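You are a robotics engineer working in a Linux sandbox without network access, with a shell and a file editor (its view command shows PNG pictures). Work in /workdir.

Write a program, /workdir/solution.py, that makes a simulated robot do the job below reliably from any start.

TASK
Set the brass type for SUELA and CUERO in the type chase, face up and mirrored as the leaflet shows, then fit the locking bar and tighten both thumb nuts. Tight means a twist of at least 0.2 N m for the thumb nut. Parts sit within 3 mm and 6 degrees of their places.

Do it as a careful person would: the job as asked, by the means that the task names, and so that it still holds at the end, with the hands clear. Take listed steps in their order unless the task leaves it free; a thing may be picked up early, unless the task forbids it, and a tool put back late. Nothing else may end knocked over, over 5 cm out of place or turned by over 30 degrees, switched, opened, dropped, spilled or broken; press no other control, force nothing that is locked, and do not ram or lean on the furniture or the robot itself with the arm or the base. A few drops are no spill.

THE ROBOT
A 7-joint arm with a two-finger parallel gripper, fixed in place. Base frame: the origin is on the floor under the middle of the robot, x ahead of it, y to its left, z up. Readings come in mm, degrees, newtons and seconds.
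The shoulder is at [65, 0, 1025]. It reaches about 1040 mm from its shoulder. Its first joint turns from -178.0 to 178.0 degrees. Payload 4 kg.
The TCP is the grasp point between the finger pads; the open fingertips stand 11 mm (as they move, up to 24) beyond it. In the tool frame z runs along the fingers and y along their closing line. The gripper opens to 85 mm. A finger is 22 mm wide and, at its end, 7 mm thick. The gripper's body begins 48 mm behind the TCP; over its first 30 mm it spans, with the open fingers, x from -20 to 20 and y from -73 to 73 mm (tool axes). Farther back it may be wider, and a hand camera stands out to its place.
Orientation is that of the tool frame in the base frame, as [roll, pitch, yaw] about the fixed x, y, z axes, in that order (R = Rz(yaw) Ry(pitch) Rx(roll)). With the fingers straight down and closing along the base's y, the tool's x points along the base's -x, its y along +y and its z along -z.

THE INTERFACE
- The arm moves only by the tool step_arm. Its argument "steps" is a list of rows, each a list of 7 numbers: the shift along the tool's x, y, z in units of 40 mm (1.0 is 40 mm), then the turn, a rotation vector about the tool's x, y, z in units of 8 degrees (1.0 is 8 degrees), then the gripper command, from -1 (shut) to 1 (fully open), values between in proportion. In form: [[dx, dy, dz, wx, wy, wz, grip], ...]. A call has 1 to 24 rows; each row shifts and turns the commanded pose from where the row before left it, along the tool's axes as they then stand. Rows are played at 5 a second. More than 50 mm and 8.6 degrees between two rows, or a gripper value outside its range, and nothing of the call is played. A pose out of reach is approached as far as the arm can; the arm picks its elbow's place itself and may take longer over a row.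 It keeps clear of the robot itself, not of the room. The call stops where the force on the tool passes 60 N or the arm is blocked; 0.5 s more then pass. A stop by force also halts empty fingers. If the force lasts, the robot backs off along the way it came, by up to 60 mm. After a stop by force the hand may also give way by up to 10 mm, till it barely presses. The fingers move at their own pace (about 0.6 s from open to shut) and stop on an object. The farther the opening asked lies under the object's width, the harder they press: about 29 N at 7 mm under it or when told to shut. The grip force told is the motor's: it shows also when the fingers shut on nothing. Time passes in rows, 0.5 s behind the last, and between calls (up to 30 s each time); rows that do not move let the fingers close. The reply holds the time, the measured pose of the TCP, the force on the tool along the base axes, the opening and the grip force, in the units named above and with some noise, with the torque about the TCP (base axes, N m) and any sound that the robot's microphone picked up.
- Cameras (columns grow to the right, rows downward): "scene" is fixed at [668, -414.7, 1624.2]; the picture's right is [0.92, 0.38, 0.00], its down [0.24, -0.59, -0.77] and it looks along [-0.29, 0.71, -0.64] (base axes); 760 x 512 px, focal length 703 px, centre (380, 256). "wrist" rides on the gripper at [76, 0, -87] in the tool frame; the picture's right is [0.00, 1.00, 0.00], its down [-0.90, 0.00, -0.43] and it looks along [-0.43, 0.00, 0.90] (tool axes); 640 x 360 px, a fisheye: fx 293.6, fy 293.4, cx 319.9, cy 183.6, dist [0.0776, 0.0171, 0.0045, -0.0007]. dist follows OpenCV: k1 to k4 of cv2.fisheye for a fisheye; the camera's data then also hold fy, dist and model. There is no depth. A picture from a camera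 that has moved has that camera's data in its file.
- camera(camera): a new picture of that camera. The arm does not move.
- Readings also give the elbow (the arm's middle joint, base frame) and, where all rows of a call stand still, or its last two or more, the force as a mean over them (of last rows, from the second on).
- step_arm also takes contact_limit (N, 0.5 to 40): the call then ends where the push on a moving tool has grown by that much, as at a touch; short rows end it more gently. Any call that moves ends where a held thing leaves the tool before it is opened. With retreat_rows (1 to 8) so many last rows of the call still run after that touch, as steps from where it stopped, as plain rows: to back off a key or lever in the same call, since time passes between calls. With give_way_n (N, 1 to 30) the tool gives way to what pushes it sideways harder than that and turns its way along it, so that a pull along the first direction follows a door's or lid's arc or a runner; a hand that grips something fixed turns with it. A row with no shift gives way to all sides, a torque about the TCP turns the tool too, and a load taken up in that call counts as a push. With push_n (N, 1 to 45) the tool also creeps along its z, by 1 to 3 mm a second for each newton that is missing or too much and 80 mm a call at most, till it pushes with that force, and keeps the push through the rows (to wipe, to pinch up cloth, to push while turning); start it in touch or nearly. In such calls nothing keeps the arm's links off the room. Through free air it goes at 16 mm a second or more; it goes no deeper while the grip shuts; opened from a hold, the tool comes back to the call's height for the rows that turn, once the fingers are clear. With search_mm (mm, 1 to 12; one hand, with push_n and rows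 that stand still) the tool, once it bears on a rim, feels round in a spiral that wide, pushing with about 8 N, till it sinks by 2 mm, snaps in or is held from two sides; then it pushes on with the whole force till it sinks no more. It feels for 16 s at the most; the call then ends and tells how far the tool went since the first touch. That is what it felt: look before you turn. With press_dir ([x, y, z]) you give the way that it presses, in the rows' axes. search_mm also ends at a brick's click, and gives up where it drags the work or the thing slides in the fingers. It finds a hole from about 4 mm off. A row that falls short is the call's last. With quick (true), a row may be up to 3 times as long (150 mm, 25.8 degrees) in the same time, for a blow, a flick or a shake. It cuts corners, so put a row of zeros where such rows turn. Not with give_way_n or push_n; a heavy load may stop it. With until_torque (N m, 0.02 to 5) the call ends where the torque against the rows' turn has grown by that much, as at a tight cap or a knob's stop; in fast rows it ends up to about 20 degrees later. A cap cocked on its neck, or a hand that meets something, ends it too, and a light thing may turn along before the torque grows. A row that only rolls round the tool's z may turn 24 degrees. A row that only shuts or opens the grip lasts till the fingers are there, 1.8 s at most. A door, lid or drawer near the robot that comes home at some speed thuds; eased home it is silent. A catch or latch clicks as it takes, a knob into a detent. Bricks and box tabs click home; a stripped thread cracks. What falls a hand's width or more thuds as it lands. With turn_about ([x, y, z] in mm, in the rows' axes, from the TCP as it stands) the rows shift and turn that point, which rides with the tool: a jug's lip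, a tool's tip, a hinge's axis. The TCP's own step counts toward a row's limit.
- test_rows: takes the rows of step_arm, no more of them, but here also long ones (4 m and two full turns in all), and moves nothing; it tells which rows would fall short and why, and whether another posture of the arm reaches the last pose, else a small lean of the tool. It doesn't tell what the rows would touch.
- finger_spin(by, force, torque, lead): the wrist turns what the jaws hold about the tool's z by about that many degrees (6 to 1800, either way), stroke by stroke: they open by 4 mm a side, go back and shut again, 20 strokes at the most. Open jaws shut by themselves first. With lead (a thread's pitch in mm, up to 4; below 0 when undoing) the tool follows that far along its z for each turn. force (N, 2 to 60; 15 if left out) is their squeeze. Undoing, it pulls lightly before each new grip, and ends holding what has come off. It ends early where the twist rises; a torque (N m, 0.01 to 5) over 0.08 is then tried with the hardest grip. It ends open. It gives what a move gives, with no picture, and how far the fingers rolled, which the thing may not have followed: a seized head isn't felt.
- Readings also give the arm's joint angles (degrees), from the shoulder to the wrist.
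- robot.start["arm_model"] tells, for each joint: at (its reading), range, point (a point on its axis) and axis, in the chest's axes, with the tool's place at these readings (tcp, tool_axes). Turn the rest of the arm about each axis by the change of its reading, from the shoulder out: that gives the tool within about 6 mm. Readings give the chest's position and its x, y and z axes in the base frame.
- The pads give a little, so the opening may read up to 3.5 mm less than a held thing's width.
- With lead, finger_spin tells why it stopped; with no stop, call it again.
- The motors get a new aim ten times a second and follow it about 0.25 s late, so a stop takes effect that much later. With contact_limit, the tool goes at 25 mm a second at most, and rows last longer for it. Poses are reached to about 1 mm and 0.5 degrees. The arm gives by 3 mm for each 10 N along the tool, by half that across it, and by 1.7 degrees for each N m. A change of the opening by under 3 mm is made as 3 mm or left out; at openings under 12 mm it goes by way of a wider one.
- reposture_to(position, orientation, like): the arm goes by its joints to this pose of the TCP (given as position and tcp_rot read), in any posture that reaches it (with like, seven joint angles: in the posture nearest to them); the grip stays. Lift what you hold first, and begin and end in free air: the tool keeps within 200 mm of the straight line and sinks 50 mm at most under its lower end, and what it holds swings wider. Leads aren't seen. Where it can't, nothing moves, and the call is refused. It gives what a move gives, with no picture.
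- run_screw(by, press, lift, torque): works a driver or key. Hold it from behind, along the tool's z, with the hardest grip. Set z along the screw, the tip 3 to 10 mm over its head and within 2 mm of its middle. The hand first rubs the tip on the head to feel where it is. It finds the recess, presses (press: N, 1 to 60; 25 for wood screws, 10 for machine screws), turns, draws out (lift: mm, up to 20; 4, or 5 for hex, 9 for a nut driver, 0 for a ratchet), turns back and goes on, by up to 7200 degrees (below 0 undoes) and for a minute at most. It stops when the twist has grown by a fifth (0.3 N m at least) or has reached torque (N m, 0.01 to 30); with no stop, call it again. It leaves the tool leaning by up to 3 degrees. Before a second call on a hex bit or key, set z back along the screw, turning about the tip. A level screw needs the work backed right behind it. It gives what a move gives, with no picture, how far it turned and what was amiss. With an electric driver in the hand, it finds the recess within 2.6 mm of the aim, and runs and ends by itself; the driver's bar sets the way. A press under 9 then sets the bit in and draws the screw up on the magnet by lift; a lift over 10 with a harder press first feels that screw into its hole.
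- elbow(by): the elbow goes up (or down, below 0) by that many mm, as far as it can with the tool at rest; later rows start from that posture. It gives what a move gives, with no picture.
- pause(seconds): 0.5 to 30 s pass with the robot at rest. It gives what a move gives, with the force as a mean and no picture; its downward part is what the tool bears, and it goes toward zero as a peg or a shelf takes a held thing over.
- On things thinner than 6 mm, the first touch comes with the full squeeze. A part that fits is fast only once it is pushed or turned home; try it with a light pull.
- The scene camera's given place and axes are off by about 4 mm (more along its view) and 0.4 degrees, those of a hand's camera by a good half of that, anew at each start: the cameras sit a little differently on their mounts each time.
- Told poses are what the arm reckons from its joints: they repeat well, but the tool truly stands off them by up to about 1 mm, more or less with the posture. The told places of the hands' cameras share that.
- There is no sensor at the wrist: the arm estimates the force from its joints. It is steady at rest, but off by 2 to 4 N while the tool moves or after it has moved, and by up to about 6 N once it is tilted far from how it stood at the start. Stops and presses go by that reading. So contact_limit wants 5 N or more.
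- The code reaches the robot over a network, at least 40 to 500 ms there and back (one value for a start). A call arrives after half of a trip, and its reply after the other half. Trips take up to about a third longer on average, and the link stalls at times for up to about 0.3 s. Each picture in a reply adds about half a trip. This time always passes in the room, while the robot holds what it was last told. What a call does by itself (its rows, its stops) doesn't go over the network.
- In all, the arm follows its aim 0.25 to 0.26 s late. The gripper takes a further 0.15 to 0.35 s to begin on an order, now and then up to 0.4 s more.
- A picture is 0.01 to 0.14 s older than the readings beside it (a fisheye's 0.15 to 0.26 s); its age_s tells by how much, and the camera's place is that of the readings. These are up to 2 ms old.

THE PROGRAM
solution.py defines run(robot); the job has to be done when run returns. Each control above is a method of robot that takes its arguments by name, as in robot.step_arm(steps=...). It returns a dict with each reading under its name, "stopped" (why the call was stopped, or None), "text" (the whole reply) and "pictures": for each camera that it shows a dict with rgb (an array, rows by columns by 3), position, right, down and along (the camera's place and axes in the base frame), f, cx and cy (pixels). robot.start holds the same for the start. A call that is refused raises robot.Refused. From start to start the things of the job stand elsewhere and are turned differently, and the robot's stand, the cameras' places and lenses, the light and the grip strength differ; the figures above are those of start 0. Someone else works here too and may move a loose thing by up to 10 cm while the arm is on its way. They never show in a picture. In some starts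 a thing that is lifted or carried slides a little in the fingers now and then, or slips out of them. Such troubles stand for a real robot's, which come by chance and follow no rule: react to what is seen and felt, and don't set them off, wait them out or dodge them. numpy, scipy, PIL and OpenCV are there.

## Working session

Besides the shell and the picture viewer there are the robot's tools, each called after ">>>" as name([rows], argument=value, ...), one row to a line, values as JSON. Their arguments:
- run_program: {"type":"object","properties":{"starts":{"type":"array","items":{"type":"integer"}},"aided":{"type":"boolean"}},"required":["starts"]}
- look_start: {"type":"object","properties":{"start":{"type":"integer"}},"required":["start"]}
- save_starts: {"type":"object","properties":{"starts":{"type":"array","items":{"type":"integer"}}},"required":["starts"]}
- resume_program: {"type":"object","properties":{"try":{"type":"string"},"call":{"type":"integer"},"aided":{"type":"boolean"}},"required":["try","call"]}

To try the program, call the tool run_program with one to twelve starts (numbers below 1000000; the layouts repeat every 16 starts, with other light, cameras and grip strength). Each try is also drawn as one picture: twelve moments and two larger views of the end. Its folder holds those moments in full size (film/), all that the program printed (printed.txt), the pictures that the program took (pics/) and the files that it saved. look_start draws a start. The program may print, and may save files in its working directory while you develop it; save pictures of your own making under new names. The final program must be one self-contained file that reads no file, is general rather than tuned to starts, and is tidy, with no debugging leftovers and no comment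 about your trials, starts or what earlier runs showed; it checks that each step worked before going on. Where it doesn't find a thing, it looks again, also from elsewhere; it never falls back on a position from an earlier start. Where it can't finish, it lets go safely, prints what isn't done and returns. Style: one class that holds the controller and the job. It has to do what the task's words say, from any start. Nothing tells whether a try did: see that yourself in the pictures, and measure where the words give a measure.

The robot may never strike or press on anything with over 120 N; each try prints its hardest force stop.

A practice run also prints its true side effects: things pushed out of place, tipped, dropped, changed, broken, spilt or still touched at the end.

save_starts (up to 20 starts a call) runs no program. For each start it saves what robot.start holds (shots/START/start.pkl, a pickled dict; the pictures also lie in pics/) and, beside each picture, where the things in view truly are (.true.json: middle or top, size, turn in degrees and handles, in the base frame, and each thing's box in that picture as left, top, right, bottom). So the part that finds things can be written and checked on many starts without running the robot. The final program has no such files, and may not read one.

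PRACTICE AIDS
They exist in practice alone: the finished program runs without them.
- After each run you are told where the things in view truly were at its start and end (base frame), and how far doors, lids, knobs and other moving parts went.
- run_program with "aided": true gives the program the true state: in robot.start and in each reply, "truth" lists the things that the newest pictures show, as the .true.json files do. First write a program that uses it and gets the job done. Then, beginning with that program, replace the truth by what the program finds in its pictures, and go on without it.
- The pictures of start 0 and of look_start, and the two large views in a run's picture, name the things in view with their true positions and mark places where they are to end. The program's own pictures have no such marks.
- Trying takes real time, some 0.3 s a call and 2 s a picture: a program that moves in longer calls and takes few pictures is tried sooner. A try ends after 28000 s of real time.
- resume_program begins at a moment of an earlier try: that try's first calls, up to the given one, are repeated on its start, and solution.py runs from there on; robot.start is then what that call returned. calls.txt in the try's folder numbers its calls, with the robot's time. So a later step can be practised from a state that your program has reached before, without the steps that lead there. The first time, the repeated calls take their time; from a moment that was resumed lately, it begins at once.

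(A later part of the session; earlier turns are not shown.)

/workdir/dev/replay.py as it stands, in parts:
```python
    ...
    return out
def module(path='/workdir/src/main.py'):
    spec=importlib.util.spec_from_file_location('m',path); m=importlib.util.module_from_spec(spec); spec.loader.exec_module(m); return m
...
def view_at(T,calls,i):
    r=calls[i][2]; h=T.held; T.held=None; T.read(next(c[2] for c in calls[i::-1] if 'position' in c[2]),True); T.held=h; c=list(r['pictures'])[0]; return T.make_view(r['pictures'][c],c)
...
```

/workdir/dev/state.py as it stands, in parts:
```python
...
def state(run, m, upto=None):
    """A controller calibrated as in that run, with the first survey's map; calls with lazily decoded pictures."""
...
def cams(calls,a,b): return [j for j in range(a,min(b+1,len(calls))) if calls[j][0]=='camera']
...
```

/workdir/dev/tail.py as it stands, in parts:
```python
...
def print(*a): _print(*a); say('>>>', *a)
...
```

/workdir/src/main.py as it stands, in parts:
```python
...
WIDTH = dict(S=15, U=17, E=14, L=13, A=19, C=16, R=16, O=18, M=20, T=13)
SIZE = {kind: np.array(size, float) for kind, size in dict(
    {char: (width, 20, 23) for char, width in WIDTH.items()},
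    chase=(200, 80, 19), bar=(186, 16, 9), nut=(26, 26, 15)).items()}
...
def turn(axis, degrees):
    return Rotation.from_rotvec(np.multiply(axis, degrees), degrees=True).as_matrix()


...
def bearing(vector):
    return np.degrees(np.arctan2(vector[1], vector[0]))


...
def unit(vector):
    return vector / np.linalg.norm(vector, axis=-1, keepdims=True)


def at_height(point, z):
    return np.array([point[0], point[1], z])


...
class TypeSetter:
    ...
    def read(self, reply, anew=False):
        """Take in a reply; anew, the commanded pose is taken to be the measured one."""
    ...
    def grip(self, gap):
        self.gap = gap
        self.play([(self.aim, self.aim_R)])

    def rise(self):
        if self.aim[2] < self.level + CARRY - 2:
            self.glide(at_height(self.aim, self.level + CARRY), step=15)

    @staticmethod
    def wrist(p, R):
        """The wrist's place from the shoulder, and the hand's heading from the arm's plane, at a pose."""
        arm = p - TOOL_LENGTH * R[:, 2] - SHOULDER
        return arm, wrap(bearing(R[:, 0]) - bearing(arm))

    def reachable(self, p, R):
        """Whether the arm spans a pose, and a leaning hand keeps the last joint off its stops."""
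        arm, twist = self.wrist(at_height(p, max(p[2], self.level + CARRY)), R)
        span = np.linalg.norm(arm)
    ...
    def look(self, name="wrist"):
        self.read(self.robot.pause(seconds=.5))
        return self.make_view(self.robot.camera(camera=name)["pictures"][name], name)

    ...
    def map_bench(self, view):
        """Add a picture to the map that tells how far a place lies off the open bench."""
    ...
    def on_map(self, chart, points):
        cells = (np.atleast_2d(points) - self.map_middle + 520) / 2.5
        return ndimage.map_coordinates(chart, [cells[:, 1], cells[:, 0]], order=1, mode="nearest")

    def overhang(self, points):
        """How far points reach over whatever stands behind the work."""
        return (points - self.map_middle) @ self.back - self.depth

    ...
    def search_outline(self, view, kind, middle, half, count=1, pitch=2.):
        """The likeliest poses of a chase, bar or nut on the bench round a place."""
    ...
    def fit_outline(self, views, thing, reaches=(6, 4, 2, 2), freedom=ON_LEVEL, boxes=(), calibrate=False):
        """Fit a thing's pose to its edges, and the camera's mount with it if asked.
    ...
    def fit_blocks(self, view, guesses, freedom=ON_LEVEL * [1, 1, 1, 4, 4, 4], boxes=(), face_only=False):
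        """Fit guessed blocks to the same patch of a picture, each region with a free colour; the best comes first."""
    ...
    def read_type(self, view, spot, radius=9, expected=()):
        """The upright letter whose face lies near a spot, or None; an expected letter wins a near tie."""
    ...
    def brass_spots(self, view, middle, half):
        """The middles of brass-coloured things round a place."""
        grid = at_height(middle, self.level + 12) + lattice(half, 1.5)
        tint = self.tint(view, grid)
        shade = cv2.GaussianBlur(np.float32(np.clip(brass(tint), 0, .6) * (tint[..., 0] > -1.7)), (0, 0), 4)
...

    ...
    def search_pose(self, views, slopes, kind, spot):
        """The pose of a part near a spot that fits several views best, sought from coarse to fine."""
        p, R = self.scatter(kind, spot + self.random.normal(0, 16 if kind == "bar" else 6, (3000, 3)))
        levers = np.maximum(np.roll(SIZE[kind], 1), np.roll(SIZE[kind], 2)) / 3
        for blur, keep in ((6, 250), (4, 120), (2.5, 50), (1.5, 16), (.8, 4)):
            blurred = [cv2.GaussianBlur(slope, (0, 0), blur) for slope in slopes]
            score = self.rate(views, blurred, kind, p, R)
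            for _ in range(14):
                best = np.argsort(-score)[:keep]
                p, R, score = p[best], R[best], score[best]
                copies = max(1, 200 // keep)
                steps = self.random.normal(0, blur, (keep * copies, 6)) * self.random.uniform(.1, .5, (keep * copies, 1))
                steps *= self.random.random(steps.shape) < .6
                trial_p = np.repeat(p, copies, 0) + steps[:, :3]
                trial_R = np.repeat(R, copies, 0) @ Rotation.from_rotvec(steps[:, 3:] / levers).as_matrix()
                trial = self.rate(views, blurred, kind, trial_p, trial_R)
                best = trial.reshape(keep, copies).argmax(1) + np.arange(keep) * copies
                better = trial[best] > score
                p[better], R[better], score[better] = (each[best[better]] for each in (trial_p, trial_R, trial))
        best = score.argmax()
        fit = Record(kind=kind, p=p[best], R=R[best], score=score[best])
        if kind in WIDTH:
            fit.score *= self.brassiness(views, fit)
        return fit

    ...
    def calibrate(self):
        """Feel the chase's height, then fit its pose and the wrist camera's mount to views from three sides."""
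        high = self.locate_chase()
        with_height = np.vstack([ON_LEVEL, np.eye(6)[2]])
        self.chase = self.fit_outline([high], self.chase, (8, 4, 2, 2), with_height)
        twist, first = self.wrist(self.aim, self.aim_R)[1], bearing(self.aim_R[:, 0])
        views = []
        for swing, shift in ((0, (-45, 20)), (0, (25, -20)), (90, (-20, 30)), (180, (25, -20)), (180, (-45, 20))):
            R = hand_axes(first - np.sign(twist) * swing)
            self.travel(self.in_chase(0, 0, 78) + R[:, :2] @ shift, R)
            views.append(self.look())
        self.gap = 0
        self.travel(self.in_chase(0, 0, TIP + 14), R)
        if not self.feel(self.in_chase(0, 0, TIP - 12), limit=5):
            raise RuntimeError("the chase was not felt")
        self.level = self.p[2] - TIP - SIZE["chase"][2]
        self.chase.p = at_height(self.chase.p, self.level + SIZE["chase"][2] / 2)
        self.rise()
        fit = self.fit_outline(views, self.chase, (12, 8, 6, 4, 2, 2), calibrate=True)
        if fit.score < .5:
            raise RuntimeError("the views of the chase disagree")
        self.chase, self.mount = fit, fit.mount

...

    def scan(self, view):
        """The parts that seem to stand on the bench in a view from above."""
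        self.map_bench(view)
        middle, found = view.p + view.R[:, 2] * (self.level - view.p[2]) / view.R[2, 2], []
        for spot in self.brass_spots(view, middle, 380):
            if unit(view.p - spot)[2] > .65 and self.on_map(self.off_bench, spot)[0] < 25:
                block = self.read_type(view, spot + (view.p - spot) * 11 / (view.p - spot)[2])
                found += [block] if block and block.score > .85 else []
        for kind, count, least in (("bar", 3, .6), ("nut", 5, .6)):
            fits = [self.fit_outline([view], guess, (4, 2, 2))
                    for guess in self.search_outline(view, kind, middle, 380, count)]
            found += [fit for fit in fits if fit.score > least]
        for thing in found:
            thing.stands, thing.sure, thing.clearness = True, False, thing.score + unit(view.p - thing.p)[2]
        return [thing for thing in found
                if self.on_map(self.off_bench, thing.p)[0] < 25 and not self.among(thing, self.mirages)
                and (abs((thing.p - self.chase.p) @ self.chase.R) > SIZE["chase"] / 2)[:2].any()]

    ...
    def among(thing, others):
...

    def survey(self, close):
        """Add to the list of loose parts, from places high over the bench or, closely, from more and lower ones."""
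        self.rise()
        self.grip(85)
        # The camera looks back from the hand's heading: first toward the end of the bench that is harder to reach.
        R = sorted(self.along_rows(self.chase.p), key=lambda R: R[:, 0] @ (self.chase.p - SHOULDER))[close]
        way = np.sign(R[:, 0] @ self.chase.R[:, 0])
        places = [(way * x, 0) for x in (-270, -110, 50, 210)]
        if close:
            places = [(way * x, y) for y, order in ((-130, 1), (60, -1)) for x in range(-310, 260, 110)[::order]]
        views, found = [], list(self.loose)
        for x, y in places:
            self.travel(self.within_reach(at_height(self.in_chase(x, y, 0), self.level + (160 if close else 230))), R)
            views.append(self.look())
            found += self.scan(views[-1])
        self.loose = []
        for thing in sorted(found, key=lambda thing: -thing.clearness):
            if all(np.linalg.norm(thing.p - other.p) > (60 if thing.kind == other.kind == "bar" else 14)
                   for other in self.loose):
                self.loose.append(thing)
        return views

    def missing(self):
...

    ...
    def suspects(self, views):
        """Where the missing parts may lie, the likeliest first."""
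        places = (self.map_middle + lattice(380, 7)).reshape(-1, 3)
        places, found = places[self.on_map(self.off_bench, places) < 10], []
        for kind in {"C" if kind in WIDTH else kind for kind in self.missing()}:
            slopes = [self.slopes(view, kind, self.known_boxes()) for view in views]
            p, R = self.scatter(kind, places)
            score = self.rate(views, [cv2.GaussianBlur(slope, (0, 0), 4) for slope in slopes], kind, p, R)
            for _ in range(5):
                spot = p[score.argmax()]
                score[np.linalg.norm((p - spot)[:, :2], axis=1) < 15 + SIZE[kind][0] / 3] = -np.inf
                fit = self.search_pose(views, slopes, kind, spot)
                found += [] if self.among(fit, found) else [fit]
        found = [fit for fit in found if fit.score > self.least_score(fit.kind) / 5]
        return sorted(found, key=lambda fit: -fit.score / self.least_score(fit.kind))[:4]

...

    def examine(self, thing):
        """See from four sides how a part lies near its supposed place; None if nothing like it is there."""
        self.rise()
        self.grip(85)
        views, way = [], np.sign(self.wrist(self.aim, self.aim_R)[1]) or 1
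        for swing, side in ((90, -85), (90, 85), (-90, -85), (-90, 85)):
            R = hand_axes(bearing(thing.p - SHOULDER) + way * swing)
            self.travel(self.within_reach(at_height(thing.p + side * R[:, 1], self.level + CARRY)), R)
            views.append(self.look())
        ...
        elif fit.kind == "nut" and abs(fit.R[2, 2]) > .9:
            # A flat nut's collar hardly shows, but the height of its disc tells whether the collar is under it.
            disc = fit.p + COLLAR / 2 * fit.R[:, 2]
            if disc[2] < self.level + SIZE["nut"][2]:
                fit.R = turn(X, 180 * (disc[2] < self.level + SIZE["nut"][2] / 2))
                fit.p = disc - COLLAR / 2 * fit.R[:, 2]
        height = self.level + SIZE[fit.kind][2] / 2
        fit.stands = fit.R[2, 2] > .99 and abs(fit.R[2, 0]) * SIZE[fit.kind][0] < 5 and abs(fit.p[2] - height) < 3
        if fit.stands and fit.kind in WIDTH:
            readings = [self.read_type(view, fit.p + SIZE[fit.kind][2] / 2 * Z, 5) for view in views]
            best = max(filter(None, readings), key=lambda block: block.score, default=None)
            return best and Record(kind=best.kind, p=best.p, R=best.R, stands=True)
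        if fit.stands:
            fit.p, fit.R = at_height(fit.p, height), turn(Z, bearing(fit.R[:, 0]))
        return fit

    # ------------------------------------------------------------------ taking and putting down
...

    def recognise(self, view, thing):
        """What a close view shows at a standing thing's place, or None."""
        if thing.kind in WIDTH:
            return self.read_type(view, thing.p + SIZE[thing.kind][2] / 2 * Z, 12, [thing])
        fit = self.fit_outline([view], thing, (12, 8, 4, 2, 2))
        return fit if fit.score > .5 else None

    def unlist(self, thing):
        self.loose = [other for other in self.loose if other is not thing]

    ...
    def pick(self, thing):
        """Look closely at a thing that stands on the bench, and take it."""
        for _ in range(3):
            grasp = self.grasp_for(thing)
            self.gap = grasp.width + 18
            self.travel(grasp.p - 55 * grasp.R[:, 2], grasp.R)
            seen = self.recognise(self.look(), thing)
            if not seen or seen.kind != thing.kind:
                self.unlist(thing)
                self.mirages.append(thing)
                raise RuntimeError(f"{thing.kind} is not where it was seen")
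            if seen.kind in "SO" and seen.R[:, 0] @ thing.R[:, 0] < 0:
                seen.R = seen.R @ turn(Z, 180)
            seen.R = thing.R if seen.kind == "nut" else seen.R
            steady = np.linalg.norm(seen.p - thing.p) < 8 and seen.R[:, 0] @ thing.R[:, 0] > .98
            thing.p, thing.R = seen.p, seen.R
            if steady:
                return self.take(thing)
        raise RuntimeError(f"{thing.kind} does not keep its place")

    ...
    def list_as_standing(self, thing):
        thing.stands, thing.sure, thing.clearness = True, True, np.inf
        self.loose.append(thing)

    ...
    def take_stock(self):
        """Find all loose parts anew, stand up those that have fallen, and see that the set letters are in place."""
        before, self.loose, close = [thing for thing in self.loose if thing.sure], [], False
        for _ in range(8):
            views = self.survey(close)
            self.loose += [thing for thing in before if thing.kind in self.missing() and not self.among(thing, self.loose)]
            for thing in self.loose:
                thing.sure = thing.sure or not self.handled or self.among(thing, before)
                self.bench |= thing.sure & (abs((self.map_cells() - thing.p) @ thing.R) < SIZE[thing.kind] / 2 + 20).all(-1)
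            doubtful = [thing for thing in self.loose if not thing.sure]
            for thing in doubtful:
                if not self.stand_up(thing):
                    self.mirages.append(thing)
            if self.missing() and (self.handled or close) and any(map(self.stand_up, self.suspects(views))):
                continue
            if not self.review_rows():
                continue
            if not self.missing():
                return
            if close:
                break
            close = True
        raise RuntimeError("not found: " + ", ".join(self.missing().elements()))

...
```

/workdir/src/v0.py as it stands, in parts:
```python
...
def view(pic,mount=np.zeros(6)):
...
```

```bash
cd /workdir; python - <<'E'
s=open('src/main.py').read()
def rep(a,b):
    global s
    assert s.count(a)==1,(s.count(a),a); s=s.replace(a,b)
a=s.index('    def scan(self, view):'); b=s.index('    @staticmethod\n    def among')
s=s[:a]+'''    def in_range(self, points, margin):
        """Which points lie in front of the leaflet, on the bench or within a margin of it."""
        return (self.on_map(self.off_bench, points) < margin) & (self.overhang(points) < 25)

    def scan(self, view):
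        """The parts that seem to stand about in a view from above; the plain ones show well and are on the bench."""
        self.map_bench(view)
        middle, found = view.p + view.R[:, 2] * (self.level - view.p[2]) / view.R[2, 2], []
        for spot in self.brass_spots(view, middle, 380):
            if unit(view.p - spot)[2] > .65 and self.in_range(spot, 130):
                found += filter(None, [self.read_type(view, spot + (view.p - spot) * 11 / (view.p - spot)[2])])
        for kind, count in (("bar", 3), ("nut", 5)):
            fits = [self.fit_outline([view], guess, (4, 2, 2))
                    for guess in self.search_outline(view, kind, middle, 380, count)]
            found += [fit for fit in fits if fit.score > .5]
        for thing in found:
            thing.plain = thing.score > (.85 if thing.kind in WIDTH else .6) and self.in_range(thing.p, 25)[0]
            thing.stands, thing.sure, thing.clearness = True, False, thing.score + unit(view.p - thing.p)[2]
        return [thing for thing in found if self.in_range(thing.p, 130) and not self.among(thing, self.mirages)
                and (abs((thing.p - self.chase.p) @ self.chase.R) > SIZE["chase"] / 2)[:2].any()]

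'''+s[b:]
rep('''        for thing in sorted(found, key=lambda thing: -thing.clearness):
            if all(np.linalg.norm(thing.p - other.p) > (60 if thing.kind == other.kind == "bar" else 14)
                   for other in self.loose):
                self.loose.append(thing)
''','''        for thing in sorted(found, key=lambda thing: (not thing.plain, -thing.clearness)):
            apart = all(np.linalg.norm(thing.p - other.p) > (60 if thing.kind == other.kind == "bar" else 14)
                        for other in self.loose)
            if apart and (thing.plain or thing.kind in self.missing()):
                self.loose.append(thing)
''')
rep("places[self.on_map(self.off_bench, places) < 10], []","places[self.in_range(places, 60)], []")
rep("thing.stands, thing.sure, thing.clearness = True, True, np.inf","thing.stands, thing.sure, thing.plain, thing.clearness = True, True, True, np.inf")
rep("thing.sure = thing.sure or not self.handled or self.among(thing, before)","thing.sure = thing.sure or thing.plain and not self.handled or self.among(thing, before)")
rep('''    def examine(self, thing):''','''    def recognise(self, view, thing, expected=()):
        """What a close view shows at a standing thing's place, or None."""
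        if thing.kind in WIDTH:
            return self.read_type(view, thing.p + SIZE[thing.kind][2] / 2 * Z, 12, expected)
        fit = self.fit_outline([view], thing, (12, 8, 4, 2, 2))
        return fit if fit.score > .5 else None

    def confirm(self, views, thing, least):
        """The standing part that so many views agree on near a thing's place, or None."""
        readings = sorted(filter(None, (self.recognise(view, thing) for view in views)), key=lambda seen: -seen.score)
        for seen in readings:
            if sum(other.kind == seen.kind and np.linalg.norm(other.p - seen.p) < 2 for other in readings) >= least:
                return Record(kind=seen.kind, p=seen.p, R=seen.R, stands=True)
        return None

    def examine(self, thing):''')
rep('''            views.append(self.look())
        slopes = [self.slopes(view, thing.kind''','''            views.append(self.look())
        if getattr(thing, "stands", False) and (standing := self.confirm(views, thing, 3)):
            return standing
        slopes = [self.slopes(view, thing.kind''')
rep('''        if fit.stands and fit.kind in WIDTH:
            readings = [self.read_type(view, fit.p + SIZE[fit.kind][2] / 2 * Z, 5) for view in views]
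            best = max(filter(None, readings), key=lambda block: block.score, default=None)
            return best and Record(kind=best.kind, p=best.p, R=best.R, stands=True)
        if fit.stands:
            fit.p, fit.R = at_height(fit.p, height), turn(Z, bearing(fit.R[:, 0]))
        return fit
''','''        if fit.stands:
            fit.p, fit.R = at_height(fit.p, height), turn(Z, bearing(fit.R[:, 0]))
        return self.confirm(views, fit, 1) if fit.stands and fit.kind in WIDTH else fit
''')
a=s.index('    def recognise(self, view, thing):'); b=s.index('    def unlist')
s=s[:a]+s[b:]
rep("seen = self.recognise(self.look(), thing)","seen = self.recognise(self.look(), thing, [thing])")
rep("fit = Record(kind=kind, p=p[best], R=R[best], score=score[best])","fit = Record(kind=kind, p=p[best], R=R[best], score=score[best], stands=False)")
rep('if getattr(thing, "stands", False) and (standing','if thing.stands and (standing')
open('src/main.py','w').write(s)
E
cat > /tmp/a.py <<'E'
import sys,time; sys.path.insert(0,'dev')
from state import *
m=module()
for run in ['026_start10','026_start9','026_start4','026_start6','026_start7','026_start11','025_start1','025_start3','025_start12','021_start8','021_start13','021_start5']:
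    T,c=state(run,m)
    n=int([l for l in open(f'runs/{run}/log.txt') if ' survey ' in l][0].split()[0]); t0=time.time()
    js=cams(c,0,n)[-4:]; vs=iter([view_at(T,c,j) for j in js]); tr=[t for j in js for t in c[j][2]['truth']]
    T.rise=lambda:0; T.grip=lambda g:0; T.travel=lambda p,R:0; T.look=lambda:next(vs)
    allf=[]; sc=T.scan
    def scan(v): r=sc(v); allf.extend(r); return r
    T.scan=scan
    T.survey(False)
    true=lambda f:any(f.kind==kind(t) and np.linalg.norm(f.p-t['centre'])<8 for t in tr)
    print(run,'missing',list(T.missing()),'weak',[(f.kind,round(f.score,2),true(f)) for f in T.loose if not f.plain],'wrong',[f.kind for f in T.loose if not true(f)],'false cands',[(f.kind,float(round(f.score,2)),bool(f.plain)) for f in allf if not true(f)],'%.0fs'%(time.time()-t0),flush=True)
E
python /tmp/a.py
```

```text
026_start10 missing [] weak [('L', np.float64(0.73), True)] wrong [] false cands [('C', 0.88, True), ('A', 0.73, False)] 15s
026_start9 missing ['R'] weak [] wrong [] false cands [('bar', 0.51, False), ('C', 0.81, False)] 15s
026_start4 missing [] weak [] wrong [] false cands [('A', 0.66, False), ('C', 0.85, True)] 14s
026_start6 missing [] weak [] wrong [] false cands [('bar', 0.55, False), ('L', 0.75, False), ('bar', 0.52, False)] 14s
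026_start7 missing [] weak [] wrong [] false cands [('nut', 0.56, False)] 13s
026_start11 missing [] weak [] wrong [] false cands [('A', 0.74, False)] 13s
025_start1 missing ['E'] weak [] wrong [] false cands [('A', 0.66, False), ('bar', 0.51, False), ('nut', 0.61, True)] 13s
025_start3 missing ['U'] weak [] wrong [] false cands [('O', 0.72, False)] 14s
025_start12 missing [] weak [] wrong [] false cands [('A', 0.68, False), ('nut', 0.53, False)] 13s
021_start8 missing ['E', 'bar'] weak [] wrong [] false cands [('E', 0.75, False), ('L', 0.89, True), ('O', 0.69, False)] 14s
021_start13 missing [] weak [] wrong [] false cands [('L', 0.89, True), ('C', 0.83, False)] 13s
021_start5 missing [] weak [] wrong [] false cands [('A', 0.67, False)] 21s
```

```bash
cd /workdir; python - <<'E'
s=open('src/main.py').read()
def rep(a,b):
    global s
    assert s.count(a)==1,(s.count(a),a); s=s.replace(a,b)
rep('''        """Which points lie in front of the leaflet, on the bench or within a margin of it."""
        return (self.on_map(self.off_bench, points) < margin) & (self.overhang(points) < 25)
''','''        """Which points lie on the bench or, in front of the leaflet, within a margin of it."""
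        return self.on_map(self.off_bench, points) < np.where(self.overhang(points) < 0, margin, 25)
''')
open('src/main.py','w').write(s)
E
python /tmp/a.py | cut -c1-200
```

```text
026_start10 missing [] weak [('L', np.float64(0.73), True)] wrong [] false cands [('C', 0.88, True), ('A', 0.73, False)] 16s
026_start9 missing [] weak [] wrong [] false cands [('bar', 0.51, False), ('C', 0.81, False)] 16s
026_start4 missing [] weak [] wrong [] false cands [('A', 0.66, False), ('C', 0.85, True)] 15s
026_start6 missing [] weak [] wrong [] false cands [('bar', 0.55, False), ('L', 0.75, False), ('bar', 0.52, False)] 17s
026_start7 missing [] weak [] wrong [] false cands [('nut', 0.56, False)] 16s
026_start11 missing [] weak [] wrong [] false cands [('A', 0.74, False)] 15s
025_start1 missing ['E'] weak [] wrong [] false cands [('A', 0.66, False), ('bar', 0.51, False), ('nut', 0.61, True)] 15s
025_start3 missing ['U'] weak [] wrong [] false cands [('O', 0.72, False)] 14s
025_start12 missing [] weak [] wrong [] false cands [('A', 0.68, False), ('nut', 0.53, False)] 13s
021_start8 missing ['E', 'bar'] weak [] wrong [] false cands [('E', 0.75, False), ('L', 0.89, True), ('O', 0.69, False)] 15s
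021_start13 missing [] weak [] wrong [] false cands [('L', 0.89, True), ('C', 0.83, False)] 13s
021_start5 missing [] weak [] wrong [] false cands [('A', 0.67, False)] 18s
```

```bash
cd /workdir; cat > /tmp/b.py <<'E'
import sys,time; sys.path.insert(0,'dev')
from state import *
m=module()
for run in ['026_start10','026_start9','026_start4','026_start6','026_start7','026_start11','025_start3']:
    T,c=state(run,m); o=''
    for l in open(f'runs/{run}/log.txt'):
        if ' recognise ' not in l or l.split()[3][:3] in('nut','bar','Non'): continue
        j=int(l.split()[0]); v=view_at(T,c,j); k=l.split()[3][0]
        t=min((t for t in c[j][2]['truth'] if kind(t) in m.WIDTH),key=lambda t:np.linalg.norm(np.subtract(t['centre'],T.p)[:2]))
        p=np.array(t['centre'],float); p[2]=T.level+11.5
        g=[m.Record(kind=ch,p=p,R=m.turn(m.Z,t['yaw']+f)) for ch in m.WIDTH for f in ((0,) if ch==kind(t) else (0,90,180,270))]
        fits=T.fit_blocks(v,g); good=next(f for f in fits if f.kind==kind(t)); bad=next(f for f in fits if f.kind!=kind(t))
        o+=f" {kind(t)}{good.score:.2f}/{bad.kind}{good.score-bad.score:.2f}"
    print(run,o,flush=True)
E
python /tmp/b.py
```

```text
026_start10  S0.79/E0.07 U0.92/L0.12 E0.93/S0.19 L0.65/E0.04 A0.94/C0.32 C0.76/E0.10 U0.91/L0.05 E0.93/S0.15 R0.88/E0.31 O0.95/C0.10
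026_start9  S0.84/E0.16 U0.87/L0.05 E0.91/L0.10 L0.89/T0.06 A0.85/M0.29 C0.89/O0.13 U0.88/L0.09 E0.93/S0.27 R0.94/E0.21 R0.89/T0.14 O0.87/C0.03
026_start4  S0.89/E0.30 U0.94/O0.18 U0.97/L0.14 E0.93/S0.29 L0.93/U0.12 A0.89/R0.46 C0.93/O0.09 U0.90/L0.11 E0.91/S0.23 R0.92/L0.18 O0.91/C0.11
026_start6  S0.91/E0.23 U0.93/L0.13 E0.92/L0.23 L0.90/E0.08 A0.93/T0.39 C0.83/O0.15 C0.92/O0.15 U0.92/C0.20 U0.88/L0.05 E0.88/S0.22 R0.94/T0.20 O0.91/C0.09
026_start7  S0.93/E0.20 U0.94/L0.15 E0.92/S0.20 L0.91/E0.03 A0.93/M0.41 C0.77/O0.21 U0.95/L0.30 U0.84/L0.12 E0.86/L0.05 R0.82/E0.12 O0.91/C0.10
026_start11  S0.80/E0.23 U0.96/L0.13 E0.93/S0.15 L0.96/E0.11 A0.90/M0.18 C0.91/O0.12 U0.80/L0.12 E0.84/L0.16 R0.90/E0.26 O0.92/C0.13 O0.94/C0.09
025_start3  S0.95/E0.27 U0.91/C0.15 E0.93/S0.15 L0.88/M0.05 A0.93/M0.36 A0.88/L0.35 C0.87/O0.19 U0.94/O0.30 U0.94/C0.19 E0.93/S0.15 R0.93/T0.14 O0.93/C0.11
```

```bash
cd /workdir; ls; ls dev; wc -l src/main.py; cat /tmp/a.py; ls runs 2>/dev/null | tail
```

```text
dev
log.txt
pics
runs
shots
solution.py
src
start0
__pycache__
anneal.py
barviews.py
base.py
build.sh
dims.py
drops.py
exams.py
exp_carry.py
exp_drop.py
exp_finger.py
exp_head.py
exp_pitch.py
glyphfit.py
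lay.py
lg.sh
main_v025.py
main_v026.py
replay.py
scene_0.png
scene_1.png
scene_2.png
scene_3.png
state.py
surveys.py
tail.py
truth.py
v.png
v2.png
vis.py
x_003_start0.pkl
x_004_start9.pkl
x_006_start1.pkl
x_006_start14.pkl
x_006_start8.pkl
1404 src/main.py
import sys,time; sys.path.insert(0,'dev')
from state import *
m=module()
for run in ['026_start10','026_start9','026_start4','026_start6','026_start7','026_start11','025_start1','025_start3','025_start12','021_start8','021_start13','021_start5']:
    T,c=state(run,m)
    n=int([l for l in open(f'runs/{run}/log.txt') if ' survey ' in l][0].split()[0]); t0=time.time()
    js=cams(c,0,n)[-4:]; vs=iter([view_at(T,c,j) for j in js]); tr=[t for j in js for t in c[j][2]['truth']]
    T.rise=lambda:0; T.grip=lambda g:0; T.travel=lambda p,R:0; T.look=lambda:next(vs)
    allf=[]; sc=T.scan
    def scan(v): r=sc(v); allf.extend(r); return r
    T.scan=scan
    T.survey(False)
    true=lambda f:any(f.kind==kind(t) and np.linalg.norm(f.p-t['centre'])<8 for t in tr)
    print(run,'missing',list(T.missing()),'weak',[(f.kind,round(f.score,2),true(f)) for f in T.loose if not f.plain],'wrong',[f.kind for f in T.loose if not true(f)],'false cands',[(f.kind,float(round(f.score,2)),bool(f.plain)) for f in allf if not true(f)],'%.0fs'%(time.time()-t0),flush=True)
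024_start12
025_start1
025_start12
025_start3
026_start10
026_start11
026_start4
026_start6
026_start7
026_start9
```

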